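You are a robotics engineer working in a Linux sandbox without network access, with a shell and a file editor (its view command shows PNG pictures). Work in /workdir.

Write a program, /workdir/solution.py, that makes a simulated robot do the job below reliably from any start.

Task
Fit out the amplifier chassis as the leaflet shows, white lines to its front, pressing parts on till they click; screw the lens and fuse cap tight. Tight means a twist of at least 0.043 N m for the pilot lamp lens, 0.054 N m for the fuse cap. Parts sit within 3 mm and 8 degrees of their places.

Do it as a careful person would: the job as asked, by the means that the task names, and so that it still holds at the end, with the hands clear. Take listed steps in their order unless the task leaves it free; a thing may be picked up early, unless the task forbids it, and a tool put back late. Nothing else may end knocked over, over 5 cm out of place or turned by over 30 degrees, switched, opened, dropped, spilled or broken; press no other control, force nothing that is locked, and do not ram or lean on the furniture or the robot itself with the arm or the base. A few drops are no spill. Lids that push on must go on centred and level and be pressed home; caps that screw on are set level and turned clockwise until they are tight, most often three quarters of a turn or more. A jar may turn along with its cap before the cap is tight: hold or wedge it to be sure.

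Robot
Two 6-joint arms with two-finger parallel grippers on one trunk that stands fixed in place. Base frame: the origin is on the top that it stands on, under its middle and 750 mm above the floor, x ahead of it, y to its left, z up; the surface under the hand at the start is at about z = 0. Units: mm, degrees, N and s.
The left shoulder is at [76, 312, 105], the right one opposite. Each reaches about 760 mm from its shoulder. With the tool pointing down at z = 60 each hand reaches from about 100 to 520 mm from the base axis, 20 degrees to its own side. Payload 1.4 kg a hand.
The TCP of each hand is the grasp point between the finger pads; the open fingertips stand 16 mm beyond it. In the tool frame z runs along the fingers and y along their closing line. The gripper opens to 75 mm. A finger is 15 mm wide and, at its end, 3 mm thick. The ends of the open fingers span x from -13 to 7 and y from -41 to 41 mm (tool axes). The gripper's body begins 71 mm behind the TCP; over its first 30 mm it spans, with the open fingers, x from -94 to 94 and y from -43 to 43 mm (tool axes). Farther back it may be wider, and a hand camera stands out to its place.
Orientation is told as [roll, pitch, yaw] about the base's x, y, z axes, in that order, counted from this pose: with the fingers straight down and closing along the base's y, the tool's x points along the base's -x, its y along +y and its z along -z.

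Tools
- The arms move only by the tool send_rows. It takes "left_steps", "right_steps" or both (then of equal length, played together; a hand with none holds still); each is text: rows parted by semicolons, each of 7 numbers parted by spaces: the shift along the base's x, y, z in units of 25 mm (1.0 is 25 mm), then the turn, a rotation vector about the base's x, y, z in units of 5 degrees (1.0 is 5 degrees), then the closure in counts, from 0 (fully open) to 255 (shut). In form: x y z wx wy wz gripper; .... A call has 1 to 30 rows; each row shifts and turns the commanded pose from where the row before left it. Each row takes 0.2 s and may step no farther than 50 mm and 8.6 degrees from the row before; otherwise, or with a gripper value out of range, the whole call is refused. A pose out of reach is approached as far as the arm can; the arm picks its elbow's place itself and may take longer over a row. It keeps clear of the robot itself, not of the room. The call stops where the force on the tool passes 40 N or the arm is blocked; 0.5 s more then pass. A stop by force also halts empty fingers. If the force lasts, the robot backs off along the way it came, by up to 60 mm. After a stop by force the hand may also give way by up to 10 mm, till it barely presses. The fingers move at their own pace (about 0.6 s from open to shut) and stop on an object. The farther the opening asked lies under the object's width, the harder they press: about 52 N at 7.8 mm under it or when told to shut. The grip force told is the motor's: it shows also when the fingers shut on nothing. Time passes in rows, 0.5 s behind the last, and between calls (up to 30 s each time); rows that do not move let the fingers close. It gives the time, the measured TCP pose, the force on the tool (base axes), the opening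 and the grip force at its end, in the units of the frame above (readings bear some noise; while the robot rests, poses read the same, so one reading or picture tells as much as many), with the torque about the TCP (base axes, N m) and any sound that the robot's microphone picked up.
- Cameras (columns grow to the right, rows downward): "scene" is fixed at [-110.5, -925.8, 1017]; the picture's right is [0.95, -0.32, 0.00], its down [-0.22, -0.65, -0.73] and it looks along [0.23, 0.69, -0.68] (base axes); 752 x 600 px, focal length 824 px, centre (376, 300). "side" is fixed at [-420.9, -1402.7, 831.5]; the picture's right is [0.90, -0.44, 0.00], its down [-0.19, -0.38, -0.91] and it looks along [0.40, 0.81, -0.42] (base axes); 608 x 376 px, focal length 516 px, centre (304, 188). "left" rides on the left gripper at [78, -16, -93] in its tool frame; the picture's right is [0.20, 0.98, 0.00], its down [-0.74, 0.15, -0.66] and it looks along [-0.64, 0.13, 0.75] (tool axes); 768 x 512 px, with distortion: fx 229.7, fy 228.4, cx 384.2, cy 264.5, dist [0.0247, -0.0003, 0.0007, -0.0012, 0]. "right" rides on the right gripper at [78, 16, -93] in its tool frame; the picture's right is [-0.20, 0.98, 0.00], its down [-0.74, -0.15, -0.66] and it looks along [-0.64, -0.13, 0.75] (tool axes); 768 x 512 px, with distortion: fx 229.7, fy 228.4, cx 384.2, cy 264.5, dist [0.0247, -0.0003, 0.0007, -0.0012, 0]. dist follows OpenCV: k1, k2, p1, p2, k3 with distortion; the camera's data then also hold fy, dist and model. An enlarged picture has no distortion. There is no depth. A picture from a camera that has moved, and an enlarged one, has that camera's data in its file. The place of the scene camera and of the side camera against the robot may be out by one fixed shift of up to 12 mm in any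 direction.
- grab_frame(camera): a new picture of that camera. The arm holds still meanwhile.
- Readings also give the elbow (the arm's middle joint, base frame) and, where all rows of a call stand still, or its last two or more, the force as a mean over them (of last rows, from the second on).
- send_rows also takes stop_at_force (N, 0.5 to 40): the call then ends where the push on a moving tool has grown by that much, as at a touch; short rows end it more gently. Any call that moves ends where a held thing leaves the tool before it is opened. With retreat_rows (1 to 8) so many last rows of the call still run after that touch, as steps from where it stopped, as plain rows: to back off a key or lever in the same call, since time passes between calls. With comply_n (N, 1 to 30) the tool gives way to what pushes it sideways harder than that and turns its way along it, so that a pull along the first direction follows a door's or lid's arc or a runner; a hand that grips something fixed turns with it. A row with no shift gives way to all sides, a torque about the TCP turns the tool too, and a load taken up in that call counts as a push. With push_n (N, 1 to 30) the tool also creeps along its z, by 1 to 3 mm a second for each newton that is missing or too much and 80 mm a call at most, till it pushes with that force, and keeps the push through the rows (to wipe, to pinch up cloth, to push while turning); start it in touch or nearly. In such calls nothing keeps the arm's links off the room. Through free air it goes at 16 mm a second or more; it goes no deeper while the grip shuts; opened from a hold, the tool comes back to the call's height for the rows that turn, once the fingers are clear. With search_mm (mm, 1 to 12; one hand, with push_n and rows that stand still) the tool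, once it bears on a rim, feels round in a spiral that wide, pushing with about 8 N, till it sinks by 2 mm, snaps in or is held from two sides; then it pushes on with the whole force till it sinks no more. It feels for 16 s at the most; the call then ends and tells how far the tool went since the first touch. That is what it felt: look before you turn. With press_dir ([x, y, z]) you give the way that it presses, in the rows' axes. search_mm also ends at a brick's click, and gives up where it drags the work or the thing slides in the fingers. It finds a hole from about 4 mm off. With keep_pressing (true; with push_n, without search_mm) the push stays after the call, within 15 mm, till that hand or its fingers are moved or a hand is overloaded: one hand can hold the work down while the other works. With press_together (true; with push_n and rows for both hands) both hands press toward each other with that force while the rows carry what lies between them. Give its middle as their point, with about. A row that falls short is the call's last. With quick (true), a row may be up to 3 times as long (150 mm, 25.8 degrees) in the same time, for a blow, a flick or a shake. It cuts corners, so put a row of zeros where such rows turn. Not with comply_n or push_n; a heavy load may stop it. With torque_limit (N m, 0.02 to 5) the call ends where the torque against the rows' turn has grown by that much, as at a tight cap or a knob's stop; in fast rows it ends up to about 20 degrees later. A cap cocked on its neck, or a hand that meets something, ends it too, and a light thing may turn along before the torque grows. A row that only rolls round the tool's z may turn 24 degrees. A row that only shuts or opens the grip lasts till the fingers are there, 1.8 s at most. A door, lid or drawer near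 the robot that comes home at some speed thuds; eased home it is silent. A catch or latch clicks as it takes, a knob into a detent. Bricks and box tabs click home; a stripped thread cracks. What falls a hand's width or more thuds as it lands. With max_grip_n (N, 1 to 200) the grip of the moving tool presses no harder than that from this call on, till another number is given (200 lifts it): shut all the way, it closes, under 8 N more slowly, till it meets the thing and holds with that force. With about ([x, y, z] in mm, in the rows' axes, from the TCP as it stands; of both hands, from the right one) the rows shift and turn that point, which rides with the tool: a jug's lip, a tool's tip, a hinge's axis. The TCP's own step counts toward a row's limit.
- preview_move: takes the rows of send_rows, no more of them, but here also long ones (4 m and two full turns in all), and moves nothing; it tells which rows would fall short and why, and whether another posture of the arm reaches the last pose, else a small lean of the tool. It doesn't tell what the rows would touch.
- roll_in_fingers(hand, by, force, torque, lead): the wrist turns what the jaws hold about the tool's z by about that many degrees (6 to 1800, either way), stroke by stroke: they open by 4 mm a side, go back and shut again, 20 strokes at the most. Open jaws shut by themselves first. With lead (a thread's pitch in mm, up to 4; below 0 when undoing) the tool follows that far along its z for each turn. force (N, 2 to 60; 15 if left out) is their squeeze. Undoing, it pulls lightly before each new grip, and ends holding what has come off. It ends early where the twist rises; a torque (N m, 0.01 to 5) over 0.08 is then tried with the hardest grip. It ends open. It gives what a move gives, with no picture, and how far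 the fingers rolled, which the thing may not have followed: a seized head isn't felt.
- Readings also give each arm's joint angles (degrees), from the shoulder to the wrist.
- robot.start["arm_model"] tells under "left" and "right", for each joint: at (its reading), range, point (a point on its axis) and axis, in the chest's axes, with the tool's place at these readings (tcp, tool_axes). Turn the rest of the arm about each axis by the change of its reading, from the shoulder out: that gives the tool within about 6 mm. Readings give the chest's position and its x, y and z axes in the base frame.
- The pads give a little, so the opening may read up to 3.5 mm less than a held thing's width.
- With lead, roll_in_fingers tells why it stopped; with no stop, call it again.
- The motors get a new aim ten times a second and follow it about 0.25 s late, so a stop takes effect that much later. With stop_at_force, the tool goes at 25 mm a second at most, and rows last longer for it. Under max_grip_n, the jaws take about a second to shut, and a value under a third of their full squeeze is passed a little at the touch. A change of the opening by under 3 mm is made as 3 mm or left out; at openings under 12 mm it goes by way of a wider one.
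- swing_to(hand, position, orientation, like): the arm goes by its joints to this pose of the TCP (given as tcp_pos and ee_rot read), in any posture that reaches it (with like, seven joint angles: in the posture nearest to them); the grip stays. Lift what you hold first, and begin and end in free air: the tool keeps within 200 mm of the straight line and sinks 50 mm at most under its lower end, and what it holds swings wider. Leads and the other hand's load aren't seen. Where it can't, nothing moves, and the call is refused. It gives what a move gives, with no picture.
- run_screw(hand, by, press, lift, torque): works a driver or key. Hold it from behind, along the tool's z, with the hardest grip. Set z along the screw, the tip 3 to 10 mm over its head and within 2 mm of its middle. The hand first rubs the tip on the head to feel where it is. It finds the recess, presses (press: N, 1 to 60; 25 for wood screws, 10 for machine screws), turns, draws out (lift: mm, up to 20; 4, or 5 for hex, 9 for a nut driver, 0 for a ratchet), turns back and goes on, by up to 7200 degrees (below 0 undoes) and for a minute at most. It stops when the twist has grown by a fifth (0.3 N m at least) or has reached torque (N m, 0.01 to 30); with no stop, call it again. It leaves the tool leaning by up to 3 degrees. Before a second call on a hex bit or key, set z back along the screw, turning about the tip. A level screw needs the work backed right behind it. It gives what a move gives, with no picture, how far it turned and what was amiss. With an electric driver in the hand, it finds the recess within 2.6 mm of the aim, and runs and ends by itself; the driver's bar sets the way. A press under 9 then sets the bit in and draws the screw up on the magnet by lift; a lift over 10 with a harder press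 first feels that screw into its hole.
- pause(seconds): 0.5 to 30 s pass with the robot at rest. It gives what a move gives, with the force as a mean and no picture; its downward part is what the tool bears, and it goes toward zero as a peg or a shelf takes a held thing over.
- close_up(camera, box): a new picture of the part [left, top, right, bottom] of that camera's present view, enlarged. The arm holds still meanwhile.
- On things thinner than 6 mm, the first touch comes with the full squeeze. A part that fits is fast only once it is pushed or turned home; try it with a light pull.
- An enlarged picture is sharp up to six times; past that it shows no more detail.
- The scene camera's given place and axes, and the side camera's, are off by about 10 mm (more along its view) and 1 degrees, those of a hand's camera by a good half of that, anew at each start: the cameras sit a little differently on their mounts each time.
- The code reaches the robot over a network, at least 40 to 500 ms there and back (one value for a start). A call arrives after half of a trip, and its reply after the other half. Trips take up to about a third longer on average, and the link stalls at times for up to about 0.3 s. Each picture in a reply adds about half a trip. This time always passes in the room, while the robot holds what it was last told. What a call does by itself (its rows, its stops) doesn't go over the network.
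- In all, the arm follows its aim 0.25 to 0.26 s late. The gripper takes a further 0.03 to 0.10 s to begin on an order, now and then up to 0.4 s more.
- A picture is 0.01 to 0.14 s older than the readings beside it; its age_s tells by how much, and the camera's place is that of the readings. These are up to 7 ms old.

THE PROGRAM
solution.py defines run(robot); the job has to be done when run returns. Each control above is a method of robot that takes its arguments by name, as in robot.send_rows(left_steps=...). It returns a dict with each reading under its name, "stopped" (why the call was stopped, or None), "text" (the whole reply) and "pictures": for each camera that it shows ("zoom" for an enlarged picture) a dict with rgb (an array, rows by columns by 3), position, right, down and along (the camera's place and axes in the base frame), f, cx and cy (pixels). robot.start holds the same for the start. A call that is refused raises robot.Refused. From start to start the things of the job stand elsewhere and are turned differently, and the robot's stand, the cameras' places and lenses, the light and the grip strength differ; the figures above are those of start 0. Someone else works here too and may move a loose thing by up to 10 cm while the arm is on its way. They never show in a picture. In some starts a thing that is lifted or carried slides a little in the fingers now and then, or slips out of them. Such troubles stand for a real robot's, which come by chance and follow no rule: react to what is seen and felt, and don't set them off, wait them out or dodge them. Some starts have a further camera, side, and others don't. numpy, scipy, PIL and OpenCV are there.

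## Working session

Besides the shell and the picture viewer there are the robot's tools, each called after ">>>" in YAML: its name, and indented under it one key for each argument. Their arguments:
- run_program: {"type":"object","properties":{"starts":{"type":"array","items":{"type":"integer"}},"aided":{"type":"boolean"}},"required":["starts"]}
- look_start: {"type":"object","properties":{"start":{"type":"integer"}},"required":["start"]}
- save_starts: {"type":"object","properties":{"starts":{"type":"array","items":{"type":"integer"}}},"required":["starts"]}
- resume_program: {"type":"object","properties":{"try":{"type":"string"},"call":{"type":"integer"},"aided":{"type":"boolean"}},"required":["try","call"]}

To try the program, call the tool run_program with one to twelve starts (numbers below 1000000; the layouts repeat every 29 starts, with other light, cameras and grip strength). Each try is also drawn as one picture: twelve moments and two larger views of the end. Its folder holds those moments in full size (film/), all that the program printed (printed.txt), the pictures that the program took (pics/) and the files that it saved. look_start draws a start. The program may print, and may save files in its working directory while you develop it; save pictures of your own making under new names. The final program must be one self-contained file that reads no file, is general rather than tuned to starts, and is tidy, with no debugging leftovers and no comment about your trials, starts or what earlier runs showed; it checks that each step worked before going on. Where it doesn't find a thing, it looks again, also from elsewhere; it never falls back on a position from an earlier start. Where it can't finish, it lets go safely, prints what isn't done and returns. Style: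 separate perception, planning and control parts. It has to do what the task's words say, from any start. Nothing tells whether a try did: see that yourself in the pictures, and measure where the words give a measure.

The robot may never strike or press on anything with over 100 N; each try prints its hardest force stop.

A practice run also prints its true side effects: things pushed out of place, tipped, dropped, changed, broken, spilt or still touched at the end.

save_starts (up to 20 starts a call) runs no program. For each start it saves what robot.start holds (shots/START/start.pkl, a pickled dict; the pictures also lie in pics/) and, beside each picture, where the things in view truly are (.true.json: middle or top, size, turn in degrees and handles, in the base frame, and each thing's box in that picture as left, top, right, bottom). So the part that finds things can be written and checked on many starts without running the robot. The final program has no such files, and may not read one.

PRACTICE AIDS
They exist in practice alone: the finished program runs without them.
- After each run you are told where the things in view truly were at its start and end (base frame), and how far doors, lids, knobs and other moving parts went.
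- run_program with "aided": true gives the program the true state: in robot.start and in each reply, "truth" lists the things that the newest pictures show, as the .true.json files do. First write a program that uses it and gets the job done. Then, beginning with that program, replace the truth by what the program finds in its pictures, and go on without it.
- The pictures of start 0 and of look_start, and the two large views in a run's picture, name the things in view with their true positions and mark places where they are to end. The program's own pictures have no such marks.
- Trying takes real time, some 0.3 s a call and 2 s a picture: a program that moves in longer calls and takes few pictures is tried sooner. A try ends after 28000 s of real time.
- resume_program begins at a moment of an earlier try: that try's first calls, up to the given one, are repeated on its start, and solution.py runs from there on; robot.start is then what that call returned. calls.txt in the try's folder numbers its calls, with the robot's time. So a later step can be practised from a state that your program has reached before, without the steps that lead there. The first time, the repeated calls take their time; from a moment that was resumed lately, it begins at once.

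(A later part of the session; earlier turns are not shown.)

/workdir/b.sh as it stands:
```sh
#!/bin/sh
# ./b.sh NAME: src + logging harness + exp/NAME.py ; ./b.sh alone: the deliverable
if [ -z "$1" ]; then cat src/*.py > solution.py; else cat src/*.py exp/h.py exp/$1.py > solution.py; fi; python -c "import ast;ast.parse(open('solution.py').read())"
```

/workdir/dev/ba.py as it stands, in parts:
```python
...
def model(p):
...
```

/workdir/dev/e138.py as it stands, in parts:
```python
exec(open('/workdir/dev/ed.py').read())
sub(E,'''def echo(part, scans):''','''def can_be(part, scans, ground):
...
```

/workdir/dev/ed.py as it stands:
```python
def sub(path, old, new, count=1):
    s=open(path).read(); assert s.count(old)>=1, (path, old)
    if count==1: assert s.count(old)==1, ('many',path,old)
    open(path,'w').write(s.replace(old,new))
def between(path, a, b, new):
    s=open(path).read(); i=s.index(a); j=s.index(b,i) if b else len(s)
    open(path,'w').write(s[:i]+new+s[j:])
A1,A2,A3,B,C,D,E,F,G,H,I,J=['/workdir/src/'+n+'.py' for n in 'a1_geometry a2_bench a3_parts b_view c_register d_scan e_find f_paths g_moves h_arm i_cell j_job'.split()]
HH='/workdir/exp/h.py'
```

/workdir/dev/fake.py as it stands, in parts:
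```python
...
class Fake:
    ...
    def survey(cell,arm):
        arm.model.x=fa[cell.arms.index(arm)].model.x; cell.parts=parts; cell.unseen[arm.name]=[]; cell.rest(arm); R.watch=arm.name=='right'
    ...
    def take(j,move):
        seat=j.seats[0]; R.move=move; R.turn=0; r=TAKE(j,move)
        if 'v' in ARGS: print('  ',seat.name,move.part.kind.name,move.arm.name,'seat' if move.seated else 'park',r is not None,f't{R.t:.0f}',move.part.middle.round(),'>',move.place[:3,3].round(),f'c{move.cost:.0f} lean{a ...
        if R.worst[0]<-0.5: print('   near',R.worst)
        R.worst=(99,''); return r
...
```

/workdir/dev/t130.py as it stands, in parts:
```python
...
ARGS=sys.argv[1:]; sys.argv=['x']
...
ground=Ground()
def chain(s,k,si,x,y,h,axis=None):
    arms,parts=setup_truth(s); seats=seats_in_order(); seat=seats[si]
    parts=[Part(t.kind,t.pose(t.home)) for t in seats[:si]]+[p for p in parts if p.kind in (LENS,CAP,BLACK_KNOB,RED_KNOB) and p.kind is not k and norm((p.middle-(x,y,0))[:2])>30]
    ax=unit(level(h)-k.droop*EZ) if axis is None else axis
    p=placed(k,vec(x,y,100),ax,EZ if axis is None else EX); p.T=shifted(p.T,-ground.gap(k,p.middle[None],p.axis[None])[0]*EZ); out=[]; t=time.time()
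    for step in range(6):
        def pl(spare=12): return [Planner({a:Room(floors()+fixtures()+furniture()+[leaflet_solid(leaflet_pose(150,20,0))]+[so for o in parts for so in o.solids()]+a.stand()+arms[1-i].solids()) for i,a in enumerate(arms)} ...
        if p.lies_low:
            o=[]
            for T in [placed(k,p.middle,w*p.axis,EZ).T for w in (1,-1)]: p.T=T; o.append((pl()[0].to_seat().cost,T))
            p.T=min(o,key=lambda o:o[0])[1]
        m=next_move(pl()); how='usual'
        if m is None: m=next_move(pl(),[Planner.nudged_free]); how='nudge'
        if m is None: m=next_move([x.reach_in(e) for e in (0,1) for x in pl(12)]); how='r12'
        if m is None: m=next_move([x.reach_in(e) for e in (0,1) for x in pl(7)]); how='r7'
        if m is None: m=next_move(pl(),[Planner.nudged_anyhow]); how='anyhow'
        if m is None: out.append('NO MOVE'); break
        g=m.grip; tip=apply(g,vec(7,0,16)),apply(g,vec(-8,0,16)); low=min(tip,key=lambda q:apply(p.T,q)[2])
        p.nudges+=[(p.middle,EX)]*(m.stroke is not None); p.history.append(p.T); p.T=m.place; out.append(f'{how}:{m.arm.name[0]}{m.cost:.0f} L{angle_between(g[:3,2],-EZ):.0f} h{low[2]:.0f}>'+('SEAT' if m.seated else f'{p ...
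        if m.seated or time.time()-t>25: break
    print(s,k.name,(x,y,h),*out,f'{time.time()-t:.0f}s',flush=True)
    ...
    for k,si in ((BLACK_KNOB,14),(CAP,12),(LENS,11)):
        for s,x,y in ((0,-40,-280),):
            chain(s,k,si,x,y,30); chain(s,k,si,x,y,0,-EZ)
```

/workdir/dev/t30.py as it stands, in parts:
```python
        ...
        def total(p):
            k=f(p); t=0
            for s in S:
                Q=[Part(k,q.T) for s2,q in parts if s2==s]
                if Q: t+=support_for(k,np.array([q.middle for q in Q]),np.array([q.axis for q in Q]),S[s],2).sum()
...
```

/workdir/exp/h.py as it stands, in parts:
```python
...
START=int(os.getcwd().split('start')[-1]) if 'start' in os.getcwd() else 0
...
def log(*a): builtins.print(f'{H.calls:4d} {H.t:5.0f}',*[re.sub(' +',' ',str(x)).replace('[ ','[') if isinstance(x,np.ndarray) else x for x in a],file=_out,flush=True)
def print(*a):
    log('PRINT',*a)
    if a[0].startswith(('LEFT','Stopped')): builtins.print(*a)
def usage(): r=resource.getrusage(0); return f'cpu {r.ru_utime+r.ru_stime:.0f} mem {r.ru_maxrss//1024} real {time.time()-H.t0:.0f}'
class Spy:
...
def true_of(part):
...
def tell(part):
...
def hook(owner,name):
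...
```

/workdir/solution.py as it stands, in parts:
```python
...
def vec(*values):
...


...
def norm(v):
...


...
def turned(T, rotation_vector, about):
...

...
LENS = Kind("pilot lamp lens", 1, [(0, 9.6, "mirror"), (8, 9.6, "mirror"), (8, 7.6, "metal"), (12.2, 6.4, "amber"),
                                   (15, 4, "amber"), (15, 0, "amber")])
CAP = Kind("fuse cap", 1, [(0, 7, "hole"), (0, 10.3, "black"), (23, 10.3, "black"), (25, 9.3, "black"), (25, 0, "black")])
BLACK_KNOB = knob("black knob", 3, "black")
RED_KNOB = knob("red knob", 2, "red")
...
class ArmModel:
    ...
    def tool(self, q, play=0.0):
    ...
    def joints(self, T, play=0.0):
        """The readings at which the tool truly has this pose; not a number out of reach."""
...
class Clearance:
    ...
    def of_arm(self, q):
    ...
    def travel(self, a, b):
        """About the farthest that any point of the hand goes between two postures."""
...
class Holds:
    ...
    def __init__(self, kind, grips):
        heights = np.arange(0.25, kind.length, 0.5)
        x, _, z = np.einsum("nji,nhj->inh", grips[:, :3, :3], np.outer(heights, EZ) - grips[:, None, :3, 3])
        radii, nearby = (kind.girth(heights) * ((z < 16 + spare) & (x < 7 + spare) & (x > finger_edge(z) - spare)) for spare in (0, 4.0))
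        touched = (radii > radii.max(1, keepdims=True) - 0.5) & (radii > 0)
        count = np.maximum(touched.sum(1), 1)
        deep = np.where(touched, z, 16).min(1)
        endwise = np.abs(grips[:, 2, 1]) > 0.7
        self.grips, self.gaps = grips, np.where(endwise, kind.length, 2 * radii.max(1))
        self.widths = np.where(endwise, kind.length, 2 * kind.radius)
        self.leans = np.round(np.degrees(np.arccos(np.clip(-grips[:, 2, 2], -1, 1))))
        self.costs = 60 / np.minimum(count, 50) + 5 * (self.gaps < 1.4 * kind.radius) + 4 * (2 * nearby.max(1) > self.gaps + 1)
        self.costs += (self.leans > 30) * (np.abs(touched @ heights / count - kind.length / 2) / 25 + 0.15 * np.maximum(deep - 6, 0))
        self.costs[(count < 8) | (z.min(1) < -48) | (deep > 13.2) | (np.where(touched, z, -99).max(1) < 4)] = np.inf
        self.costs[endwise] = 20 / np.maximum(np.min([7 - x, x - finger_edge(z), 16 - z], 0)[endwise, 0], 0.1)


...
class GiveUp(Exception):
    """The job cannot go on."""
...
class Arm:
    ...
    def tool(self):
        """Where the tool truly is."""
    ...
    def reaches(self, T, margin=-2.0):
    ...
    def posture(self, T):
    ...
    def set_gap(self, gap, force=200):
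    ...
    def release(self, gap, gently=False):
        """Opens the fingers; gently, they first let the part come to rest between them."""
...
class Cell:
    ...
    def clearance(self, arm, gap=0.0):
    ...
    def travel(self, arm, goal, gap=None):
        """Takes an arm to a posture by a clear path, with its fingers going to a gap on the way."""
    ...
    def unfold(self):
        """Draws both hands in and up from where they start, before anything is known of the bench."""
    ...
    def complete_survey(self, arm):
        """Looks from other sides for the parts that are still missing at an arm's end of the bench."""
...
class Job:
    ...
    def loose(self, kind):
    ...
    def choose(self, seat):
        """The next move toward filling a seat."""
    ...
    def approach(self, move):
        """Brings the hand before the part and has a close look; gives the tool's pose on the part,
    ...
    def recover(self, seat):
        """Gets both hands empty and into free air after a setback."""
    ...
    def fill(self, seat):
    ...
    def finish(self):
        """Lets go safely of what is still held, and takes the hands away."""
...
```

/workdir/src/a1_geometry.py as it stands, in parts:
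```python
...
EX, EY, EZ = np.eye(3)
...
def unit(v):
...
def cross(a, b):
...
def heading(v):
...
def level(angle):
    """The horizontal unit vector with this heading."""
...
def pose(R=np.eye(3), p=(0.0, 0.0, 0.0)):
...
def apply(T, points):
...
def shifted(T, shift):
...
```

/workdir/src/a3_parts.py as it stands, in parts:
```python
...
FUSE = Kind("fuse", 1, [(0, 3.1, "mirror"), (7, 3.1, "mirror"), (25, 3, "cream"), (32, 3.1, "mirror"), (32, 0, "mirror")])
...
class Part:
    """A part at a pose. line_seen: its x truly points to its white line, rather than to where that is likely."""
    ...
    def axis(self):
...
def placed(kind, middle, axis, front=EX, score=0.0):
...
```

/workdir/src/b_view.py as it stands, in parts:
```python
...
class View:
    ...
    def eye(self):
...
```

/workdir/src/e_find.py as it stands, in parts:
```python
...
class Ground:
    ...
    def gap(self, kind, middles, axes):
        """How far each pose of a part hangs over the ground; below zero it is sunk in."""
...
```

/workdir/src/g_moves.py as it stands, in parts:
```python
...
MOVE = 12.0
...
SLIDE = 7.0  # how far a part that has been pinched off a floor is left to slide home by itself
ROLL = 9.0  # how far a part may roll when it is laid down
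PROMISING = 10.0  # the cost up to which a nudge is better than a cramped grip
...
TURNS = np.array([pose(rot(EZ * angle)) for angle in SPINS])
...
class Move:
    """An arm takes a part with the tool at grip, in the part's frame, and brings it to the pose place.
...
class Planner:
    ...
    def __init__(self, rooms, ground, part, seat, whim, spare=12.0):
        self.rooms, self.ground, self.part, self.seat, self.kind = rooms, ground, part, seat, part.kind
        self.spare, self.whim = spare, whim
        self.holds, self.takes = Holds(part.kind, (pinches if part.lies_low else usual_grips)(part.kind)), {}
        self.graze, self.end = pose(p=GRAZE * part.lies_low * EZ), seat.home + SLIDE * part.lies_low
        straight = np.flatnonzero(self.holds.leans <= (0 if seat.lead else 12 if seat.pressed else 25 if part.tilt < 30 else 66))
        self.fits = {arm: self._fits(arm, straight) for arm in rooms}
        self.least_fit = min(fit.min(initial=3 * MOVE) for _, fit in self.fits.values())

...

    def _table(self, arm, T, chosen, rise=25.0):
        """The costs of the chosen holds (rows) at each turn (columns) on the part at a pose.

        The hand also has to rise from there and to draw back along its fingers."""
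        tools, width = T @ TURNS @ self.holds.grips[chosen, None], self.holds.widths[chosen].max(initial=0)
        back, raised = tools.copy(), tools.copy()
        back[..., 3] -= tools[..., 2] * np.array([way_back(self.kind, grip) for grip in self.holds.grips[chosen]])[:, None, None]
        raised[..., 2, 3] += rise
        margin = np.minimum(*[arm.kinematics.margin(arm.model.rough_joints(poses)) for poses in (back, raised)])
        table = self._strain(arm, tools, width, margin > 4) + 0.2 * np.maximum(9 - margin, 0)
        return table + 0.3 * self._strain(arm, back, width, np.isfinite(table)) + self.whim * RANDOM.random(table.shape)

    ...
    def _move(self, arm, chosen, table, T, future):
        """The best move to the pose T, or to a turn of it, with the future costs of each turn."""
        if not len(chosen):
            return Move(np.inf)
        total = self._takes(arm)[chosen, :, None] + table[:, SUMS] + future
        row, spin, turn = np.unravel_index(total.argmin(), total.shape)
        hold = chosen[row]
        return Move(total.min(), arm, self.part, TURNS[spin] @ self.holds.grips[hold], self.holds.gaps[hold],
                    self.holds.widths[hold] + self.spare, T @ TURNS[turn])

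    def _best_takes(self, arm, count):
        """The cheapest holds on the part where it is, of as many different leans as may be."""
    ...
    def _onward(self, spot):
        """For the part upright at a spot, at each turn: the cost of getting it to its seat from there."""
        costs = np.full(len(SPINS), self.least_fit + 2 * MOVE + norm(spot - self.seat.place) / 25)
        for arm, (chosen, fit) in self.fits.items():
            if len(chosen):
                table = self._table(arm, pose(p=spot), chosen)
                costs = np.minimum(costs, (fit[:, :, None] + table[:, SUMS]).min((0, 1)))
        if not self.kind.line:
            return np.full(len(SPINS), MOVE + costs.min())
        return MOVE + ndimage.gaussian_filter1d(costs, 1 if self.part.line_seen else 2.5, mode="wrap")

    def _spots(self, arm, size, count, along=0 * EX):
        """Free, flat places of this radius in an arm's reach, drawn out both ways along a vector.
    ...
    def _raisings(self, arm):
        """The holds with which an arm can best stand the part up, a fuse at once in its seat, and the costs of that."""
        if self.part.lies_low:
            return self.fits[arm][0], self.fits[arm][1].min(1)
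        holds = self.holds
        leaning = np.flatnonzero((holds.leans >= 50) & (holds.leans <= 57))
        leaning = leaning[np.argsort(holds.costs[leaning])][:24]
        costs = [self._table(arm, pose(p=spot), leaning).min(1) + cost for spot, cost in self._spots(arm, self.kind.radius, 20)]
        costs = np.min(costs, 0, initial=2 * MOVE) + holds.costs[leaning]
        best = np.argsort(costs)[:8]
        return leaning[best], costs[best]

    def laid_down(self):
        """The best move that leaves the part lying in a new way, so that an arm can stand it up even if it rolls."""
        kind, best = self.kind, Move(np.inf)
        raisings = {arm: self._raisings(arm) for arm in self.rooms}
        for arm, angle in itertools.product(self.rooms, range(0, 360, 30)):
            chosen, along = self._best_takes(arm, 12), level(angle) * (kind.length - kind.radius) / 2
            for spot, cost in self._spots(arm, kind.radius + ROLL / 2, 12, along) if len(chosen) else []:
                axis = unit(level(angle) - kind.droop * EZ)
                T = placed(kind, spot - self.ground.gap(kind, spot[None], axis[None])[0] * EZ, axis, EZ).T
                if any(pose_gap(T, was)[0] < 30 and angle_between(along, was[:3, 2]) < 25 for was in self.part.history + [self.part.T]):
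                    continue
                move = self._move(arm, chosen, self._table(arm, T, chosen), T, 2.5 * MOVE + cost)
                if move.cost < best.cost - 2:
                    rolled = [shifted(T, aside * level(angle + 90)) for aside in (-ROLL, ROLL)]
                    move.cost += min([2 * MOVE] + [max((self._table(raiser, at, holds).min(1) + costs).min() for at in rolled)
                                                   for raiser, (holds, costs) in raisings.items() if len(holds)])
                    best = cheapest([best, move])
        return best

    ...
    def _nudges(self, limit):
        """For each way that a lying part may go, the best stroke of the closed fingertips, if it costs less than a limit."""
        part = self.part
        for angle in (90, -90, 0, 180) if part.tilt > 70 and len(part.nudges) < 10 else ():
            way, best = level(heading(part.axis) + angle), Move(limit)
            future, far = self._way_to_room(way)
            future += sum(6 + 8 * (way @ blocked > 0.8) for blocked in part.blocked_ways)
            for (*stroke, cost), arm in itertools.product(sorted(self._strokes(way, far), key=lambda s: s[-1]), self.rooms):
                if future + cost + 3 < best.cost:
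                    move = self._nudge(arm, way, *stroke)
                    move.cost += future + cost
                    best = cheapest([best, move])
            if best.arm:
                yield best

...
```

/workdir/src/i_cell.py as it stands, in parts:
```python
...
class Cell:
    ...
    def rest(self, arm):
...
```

```bash
cd /workdir && grep -n "^def \|^class " src/a1_geometry.py | head -40 && cat > /tmp/e3.py <<'E'
exec(open('/workdir/dev/ed.py').read())
sub(G,'''ROLL = 9.0 ''','''TIP = 22.0  # by how much a stubby part may still be tipped when it is let go
ROLL = 9.0 ''')
sub(G,'''        straight = np.flatnonzero(''','''        self.tip = TIP * (part.tilt > 60 and part.kind.length < 3 * part.kind.radius)
        straight = np.flatnonzero(''')
sub(G,'''    def _table(self, arm, T, chosen, rise=25.0):
        """The costs of the chosen holds (rows) at each turn (columns) on the part at a pose.

        The hand also has to rise from there and to draw back along its fingers."""
        tools, width = T @ TURNS @ self.holds.grips[chosen, None], self.holds.widths[chosen].max(initial=0)
''','''    def _eased(self, T, tools):
        """For poses of the tool as it puts the part down at T: how to tip both, so that the hand has to lean less."""
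        fingers, middle = tools[..., :3, 2].reshape(-1, 3), apply(T, self.kind.length / 2 * EZ)
        angles = np.clip(np.degrees(np.arccos(np.clip(-fingers[:, 2:], -1, 1))) - 28, 0, self.tip)
        tips = np.tile(np.eye(4), (len(fingers), 1, 1))
        tips[:, :3, :3] = Rotation.from_rotvec(angles * unit(np.cross(EZ, fingers) + 1e-6 * EX), degrees=True).as_matrix()
        tips[:, :3, 3] = middle - tips[:, :3, :3] @ middle + 0.17 * angles * EZ
        return tips.reshape(tools.shape)

    def _table(self, arm, T, chosen, rise=25.0, putting=False):
        """The costs of the chosen holds (rows) at each turn (columns) on the part at a pose.

        The hand also has to rise from there and to draw back along its fingers."""
        tools, width = T @ TURNS @ self.holds.grips[chosen, None], self.holds.widths[chosen].max(initial=0)
        if putting and self.tip:
            tools = self._eased(T, tools) @ tools
''')
sub(G,'''        hold = chosen[row]
        return Move(total.min(), arm, self.part, TURNS[spin] @ self.holds.grips[hold], self.holds.gaps[hold],
                    self.holds.widths[hold] + self.spare, T @ TURNS[turn])
''','''        hold = chosen[row]
        grip, place = TURNS[spin] @ self.holds.grips[hold], T @ TURNS[turn]
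        return Move(total.min(), arm, self.part, grip, self.holds.gaps[hold], self.holds.widths[hold] + self.spare,
                    self._eased(place, place @ grip) @ place)
''')
sub(G,"table = self._table(arm, pose(p=spot), chosen)\n                if np.isfinite(table)","table = self._table(arm, pose(p=spot), chosen, putting=True)\n                if np.isfinite(table)")
sub(G,"        costs = [self._table(arm, pose(p=spot), leaning).min(1) + cost for spot, cost in self._spots(arm, self.kind.radius, 20)]\n",
      "        spots = self._spots(arm, self.kind.radius, 20)\n        costs = [self._table(arm, pose(p=spot), leaning, putting=True).min(1) + cost for spot, cost in spots]\n")
sub(G,"self._table(arm, T, chosen), T, 2.5 * MOVE + cost)","self._table(arm, T, chosen, putting=True), T, 2.5 * MOVE + cost)")
sub(G,"if part.tilt > 70 and len(part.nudges)","if 70 < part.tilt < 130 and len(part.nudges)")
sub('/workdir/dev/t130.py',"p.T=m.place; out","p.T=m.place if m.seated or m.stroke is not None or k is FUSE else rest(Part(k,m.place)); tt=Part(k,m.place).tilt; out")
sub('/workdir/dev/t130.py',"t{p.tilt:.0f}'))","t{tt:.0f}'))")
sub('/workdir/dev/t130.py',"def chain(","""def rest(p):
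    k=p.kind; q=placed(k,p.middle,EZ if p.tilt<40 else unit(level(heading(p.axis))-k.droop*EZ),p.T[:3,0]); return shifted(q.T,-ground.gap(k,q.middle[None],q.axis[None])[0]*EZ)
def chain(""")
sub('/workdir/dev/t130.py',"((0,-40,-280),):","(((0,-40,-280),) if ARGS[0]=='other' else ((19,-30,-130),)):")
sub('/workdir/dev/t130.py',"chain(s,k,si,x,y,30); ","chain(s,k,si,x,y,30); chain(s,k,si,x,y,200); ")
E
python /tmp/e3.py; export OMP_NUM_THREADS=1 OPENBLAS_NUM_THREADS=1; (timeout 130 python dev/t130.py deck > /tmp/a.txt 2>&1 &  timeout 130 python dev/t130.py other > /tmp/b.txt 2>&1; wait); cat /tmp/a.txt /tmp/b.txt
```

```text
29:def vec(*values):
33:def unit(v):
38:def norm(v):
42:def cross(a, b):
46:def wrap(angle):
50:def heading(v):
54:def level(angle):
59:def angle_between(a, b):
63:def rot(rotation_vector):
67:def rotvec(R):
71:def align(a, b):
77:def pose(R=np.eye(3), p=(0.0, 0.0, 0.0)):
83:def inv(T):
87:def apply(T, points):
91:def shifted(T, shift):
95:def turned(T, rotation_vector, about):
100:def blend(A, B, share):
105:def pose_gap(A, B):
110:def frame_on_axis(axis, front=EX):
125:class Kinematics:
225:def pose_from_reading(position, roll_pitch_yaw):
19 black knob (-30, -130, 30) r12:l57 L95 h24>[-65 325  19]t99 usual:l28 L66 h20>[-65 310  18]t22 usual:l11 L12 h5>SEAT 11s
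19 black knob (-30, -130, 200) nudge:l-3 L80 h6>[ -27 -138   69]t99 nudge:l-5 L78 h7>[ -24 -145   69]t99 usual:l49 L90 h23>[ -35 -260   19]t99 usual:r36 L50 h13>[ -95 -305   18]t22 usual:l12 L12 h5>SEAT 9s
19 black knob (-30, -130, 0) NO MOVE 9s
19 fuse cap (-30, -130, 30) usual:l40 L90 h22>[-80 310  19]t90 usual:l20 L66 h15>[-80 310  22]t22 usual:l5 L0 h12>SEAT 4s
19 fuse cap (-30, -130, 200) usual:l24 L66 h28>[-95 295  22]t22 usual:l5 L0 h12>SEAT 1s
19 fuse cap (-30, -130, 0) usual:r40 L135 h20>[ -20 -395   19]t107 usual:r20 L66 h15>[-110 -245   22]t22 usual:l6 L0 h12>SEAT 5s
19 pilot lamp lens (-30, -130, 30) usual:l47 L90 h18>[-95 295  19]t90 usual:l37 L66 h11>[-65 310  17]t22 usual:l21 L0 h2>SEAT 4s
19 pilot lamp lens (-30, -130, 200) usual:l46 L90 h11>[ -95 -290   19]t90 usual:r36 L66 h14>[ -95 -290   17]t22 usual:l21 L0 h2>SEAT 3s
19 pilot lamp lens (-30, -130, 0) r12:r59 L135 h10>[ -20 -395   19]t107 usual:r37 L66 h14>[-110 -290   17]t22 usual:l21 L0 h2>SEAT 8s
0 black knob (-40, -280, 30) usual:r60 L105 h10>[ -35 -275   19]t99 usual:r51 L90 h23>[-20 -65  68]t22 usual:l21 L0 h7>[-65 310  18]t0 usual:l6 L0 h7>SEAT 2s
0 black knob (-40, -280, 200) usual:r63 L105 h11>[ -35 -275   19]t99 usual:l62 L78 h23>[ 40 175  68]t22 usual:l20 L0 h7>[-50 355  18]t0 usual:l6 L0 h7>SEAT 3s
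0 black knob (-40, -280, 0) NO MOVE 9s
0 fuse cap (-40, -280, 30) usual:r25 L90 h21>[-20 -65  72]t22 usual:r5 L0 h12>SEAT 1s
0 fuse cap (-40, -280, 200) usual:r29 L78 h15>[ -20 -185   72]t22 usual:r5 L0 h12>SEAT 1s
0 fuse cap (-40, -280, 0) usual:r45 L135 h17>[ -50 -260   19]t110 usual:r25 L78 h17>[-20 -65  72]t22 usual:r5 L0 h12>SEAT 4s
0 pilot lamp lens (-40, -280, 30) usual:r46 L90 h11>[  10 -350   19]t90 usual:r39 L57 h11>[ -80 -230   17]t22 usual:l21 L0 h2>SEAT 4s
0 pilot lamp lens (-40, -280, 200) usual:r45 L90 h12>[  -5 -305   19]t90 usual:r40 L57 h11>[ -50 -290   17]t22 usual:r24 L0 h2>SEAT 4s
0 pilot lamp lens (-40, -280, 0) r12:r58 L135 h10>[  -5 -305   19]t109 usual:r41 L78 h13>[-20 -80  67]t22 usual:l19 L0 h2>SEAT 8s
```

```bash
cd /workdir && cat > /tmp/e4.py <<'E'
exec(open('/workdir/dev/ed.py').read())
sub(G,"self.costs[(count < 8) | (z.min(1) < -48)","self.costs[(count < np.where(self.leans > 125, 5, 8)) | (z.min(1) < -48)")
E
python /tmp/e4.py; cat > exp/x8.py <<'E'

# small parts let fall over the bench, then recovered
CAP_REAL,STAGE_REAL=1900,700
N=START%12
FUSE_SPOTS=[(-35,-130,100),(-60,215,80),(-65,45,105),(-103,-60,100),(-30,-70,120),(-60,-120,100),(-70,300,60),(-35,-165,95),(-40,100,110),(-60,-5,100),(-100,150,70),(-60,-225,90)]
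DROP_SPOTS=[(-35,-130,110),(-60,-225,85),(-40,-280,70),(-30,-75,115),(-60,-240,110),(-100,-170,90)]
OTHERS=[(14,BLACK_KNOB),(11,LENS),(12,CAP),(13,RED_KNOB)]
STAGES=[(10,FUSE,FUSE_SPOTS[N],0)]+[(*OTHERS[(N+i)%4],DROP_SPOTS[(N//2+i)%6],(45,0,30)[(N//4+i)%3]) for i in range(4)]
H.until=1e18; H.armed=False
@hook(Arm,'picture')
def _(old,arm,box=None):
    if time.time()>H.until: H.until=1e18; raise GiveUp('TIME')
    return old(arm,box)
@hook(Job,'nudge')
def _(old,job,m,tool):
    p=m.part; log('  NUDGE way',m.place[:3,3]-p.T[:3,3],'tip',apply(tool,16*EZ),'z',tool[:3,2]*10,'true',true_of(p))
    old(job,m,tool); log('  NUDGED',tell(p),'true',true_of(p))
@hook(Job,'take')
def _(old,job,m,tool):
    t=true_of(m.part)
    if H.armed and m.seated and m.part.kind is not FUSE and t and t[2]<20 and norm(t[0]-m.part.middle)<8:
        m.part.fitted=True; raise GiveUp('RECOVERED')
    H.loud=m.part.lies_low
    try: old(job,m,tool)
    finally: H.loud=False
def let_fall(job,seat,spot,tilt):
    cell=job.cell
    for attempt in range(6):
        m=job.choose(seat); tool=job.approach(m)
        if tool is not None: break
    job.take(m,tool); arm,part=m.arm,m.part
    for inward in (0,0.2,0.4,0.6):
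        at=vec(*spot)+inward*(part.T[:3,3]-spot)*(1,1,0)
        for yaw in (0,20,-20,45,-45,80,-80,120,-120):
          for way in (1,-1):
            T=turned(arm.tool,yaw*EZ,part.T[:3,3]); T=turned(T,way*tilt*T[:3,1],part.T[:3,3]); T=shifted(T,at-part.T[:3,3])
            if arm.reaches(T,6) and cell.clearance(arm,30).of_arm(arm.model.joints(T))>5:
                cell.travel(arm,arm.posture(T)); log('LET FALL',tell(part)); arm.release(arm.gap+14); arm.set_gap(0); arm.part=part
                for p in job.loose(seat.kind):
                    if p is not part: p.fitted=True
                return
    raise GiveUp('nowhere to let fall')
@hook(Job,'run')
def _(old,job):
    cell=job.cell; cell.unfold(); seats=job.seats; results=[]
    for arm in cell.arms: cell.survey(arm)
    for arm in cell.arms: cell.complete_survey(arm)
    for i,kind,spot,tilt in STAGES:
        if time.time()-H.t0>CAP_REAL-150: break
        H.until=min(time.time()+STAGE_REAL,H.t0+CAP_REAL); seat=seats[i]; job.seats=[seat]; H.armed=False; t=H.t; how='?'
        try:
            job.whim=0.0; let_fall(job,seat,spot,tilt); H.armed=True; t=H.t
            try: job.recover(seat)
            except Setback as e: log('setback',e)
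            how=[(tuple(int(v) for v in x[0]),x[2]) for x in [true_of(p) for p in job.loose(kind)] if x]; log('FELL',how)
            job.fill(seat); end='FITTED '+str(true_of(Part(kind,seat.pose(seat.home))))
        except (GiveUp,Setback) as e: end=str(e)
        H.until=1e18; log('RESULT',kind.name,how,end,f'{H.t-t:.0f}s'); builtins.print(kind.name,how,end,f'{H.t-t:.0f}s')
        job.finish()
    job.seats=[]
E
./b.sh x8; cat dev/fake.py | head -30; export OMP_NUM_THREADS=1 OPENBLAS_NUM_THREADS=1; cat > /tmp/t.py <<'E'
import sys
sys.argv=['x','none']
s=open('/workdir/dev/t130.py').read().split("if ARGS[0]=='fuse'")[0]
exec(s)
chain(0,BLACK_KNOB,14,-40,-280,0,-EZ); chain(19,BLACK_KNOB,14,-30,-130,0,-EZ)
E
timeout 100 python /tmp/t.py
```

```text
import sys
ARGS=sys.argv[1:]; sys.argv=['x']
exec(open('/workdir/dev/p1.py').read().split("if __name__")[0])
import traceback
class Fake:
    class Refused(Exception): pass
    def __init__(s,st):
        s.start=st; s.t=0; s.calls=0; s.pics=0
        s.cmd={n:pose_from_reading(st[n+'_tcp_pos'],st[n+'_ee_rot']) for n in('left','right')}; s.at=dict(s.cmd); s.gap={n:75.0 for n in s.cmd}; s.turn=0; s.worst=(99,''); s.snapped=set()
    def reply(s,stopped=None,text=''):
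        r={'stopped':stopped,'text':text}; s.calls+=1
        for n,T in s.at.items():
            r[n+'_tcp_pos']=T[:3,3]; r[n+'_ee_rot']=Rotation.from_matrix(T[:3,:3]@TOOL_DOWN.T).as_euler('xyz',degrees=True); r[n+'_finger_gap']=s.gap[n]; r[n+'_joint angles']=[0]*7
        return r
    def pause(s,seconds): s.t+=seconds; return s.reply()
    def send_rows(s,left_steps=None,right_steps=None,torque_limit=None,max_grip_n=None):
        n='left' if left_steps else 'right'; arm=next(a for a in s.job.cell.arms if a.name==n); text=''; s.t+=0.6
        rows=[vec(*r.split()) for r in (left_steps or right_steps).split(';')]; assert len(rows)<=30
        for r in rows:
            if not np.isfinite(r).all(): raise ValueError('nan row')
            if norm(r[:3])>2 or norm(r[3:6])*5>8.6: print('   REFUSED',r); raise s.Refused('row too long')
        for r in rows:
            s.t+=0.2; C=s.cmd[n]=pose(rot(r[3:6]*5)@s.cmd[n][:3,:3],s.cmd[n][:3,3]+25*r[:3]); q=arm.kinematics.inverse(C)
            if np.isnan(q).any(): print('   NAN pose',n,C[:3,3],arm.q); continue
            want=75*(1-r[6]/255)
            if want>s.gap[n] or r[6]<255: s.gap[n]=want
            elif not arm.part: s.gap[n]=s.move.gap if s.move else 0
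            pressing=False
            if arm.part:
                seat=s.job.seats[0]
0 black knob (-40, -280, 0) usual:l66 L135 h13>[-95 400  19]t107 usual:l26 L66 h17>[-50 385  18]t22 usual:l6 L0 h7>SEAT 4s
19 black knob (-30, -130, 0) usual:l59 L135 h13>[-95 355  19]t107 usual:l35 L66 h20>[-95 400  18]t22 usual:l11 L12 h5>SEAT 4s
```

```bash
cd /workdir && export OMP_NUM_THREADS=1 OPENBLAS_NUM_THREADS=1; (timeout 120 python dev/fake.py 0 > /tmp/a.txt 2>&1 &  timeout 120 python dev/fake.py 19 > /tmp/b.txt 2>&1; wait); tail -n 4 /tmp/a.txt /tmp/b.txt | cut -c1-200
```

```text
==> /tmp/a.txt <==
layout 0 t 1175 calls 618 pics 246 cpu 108

==> /tmp/b.txt <==
layout 19 t 1065 calls 569 pics 220 cpu 92
```

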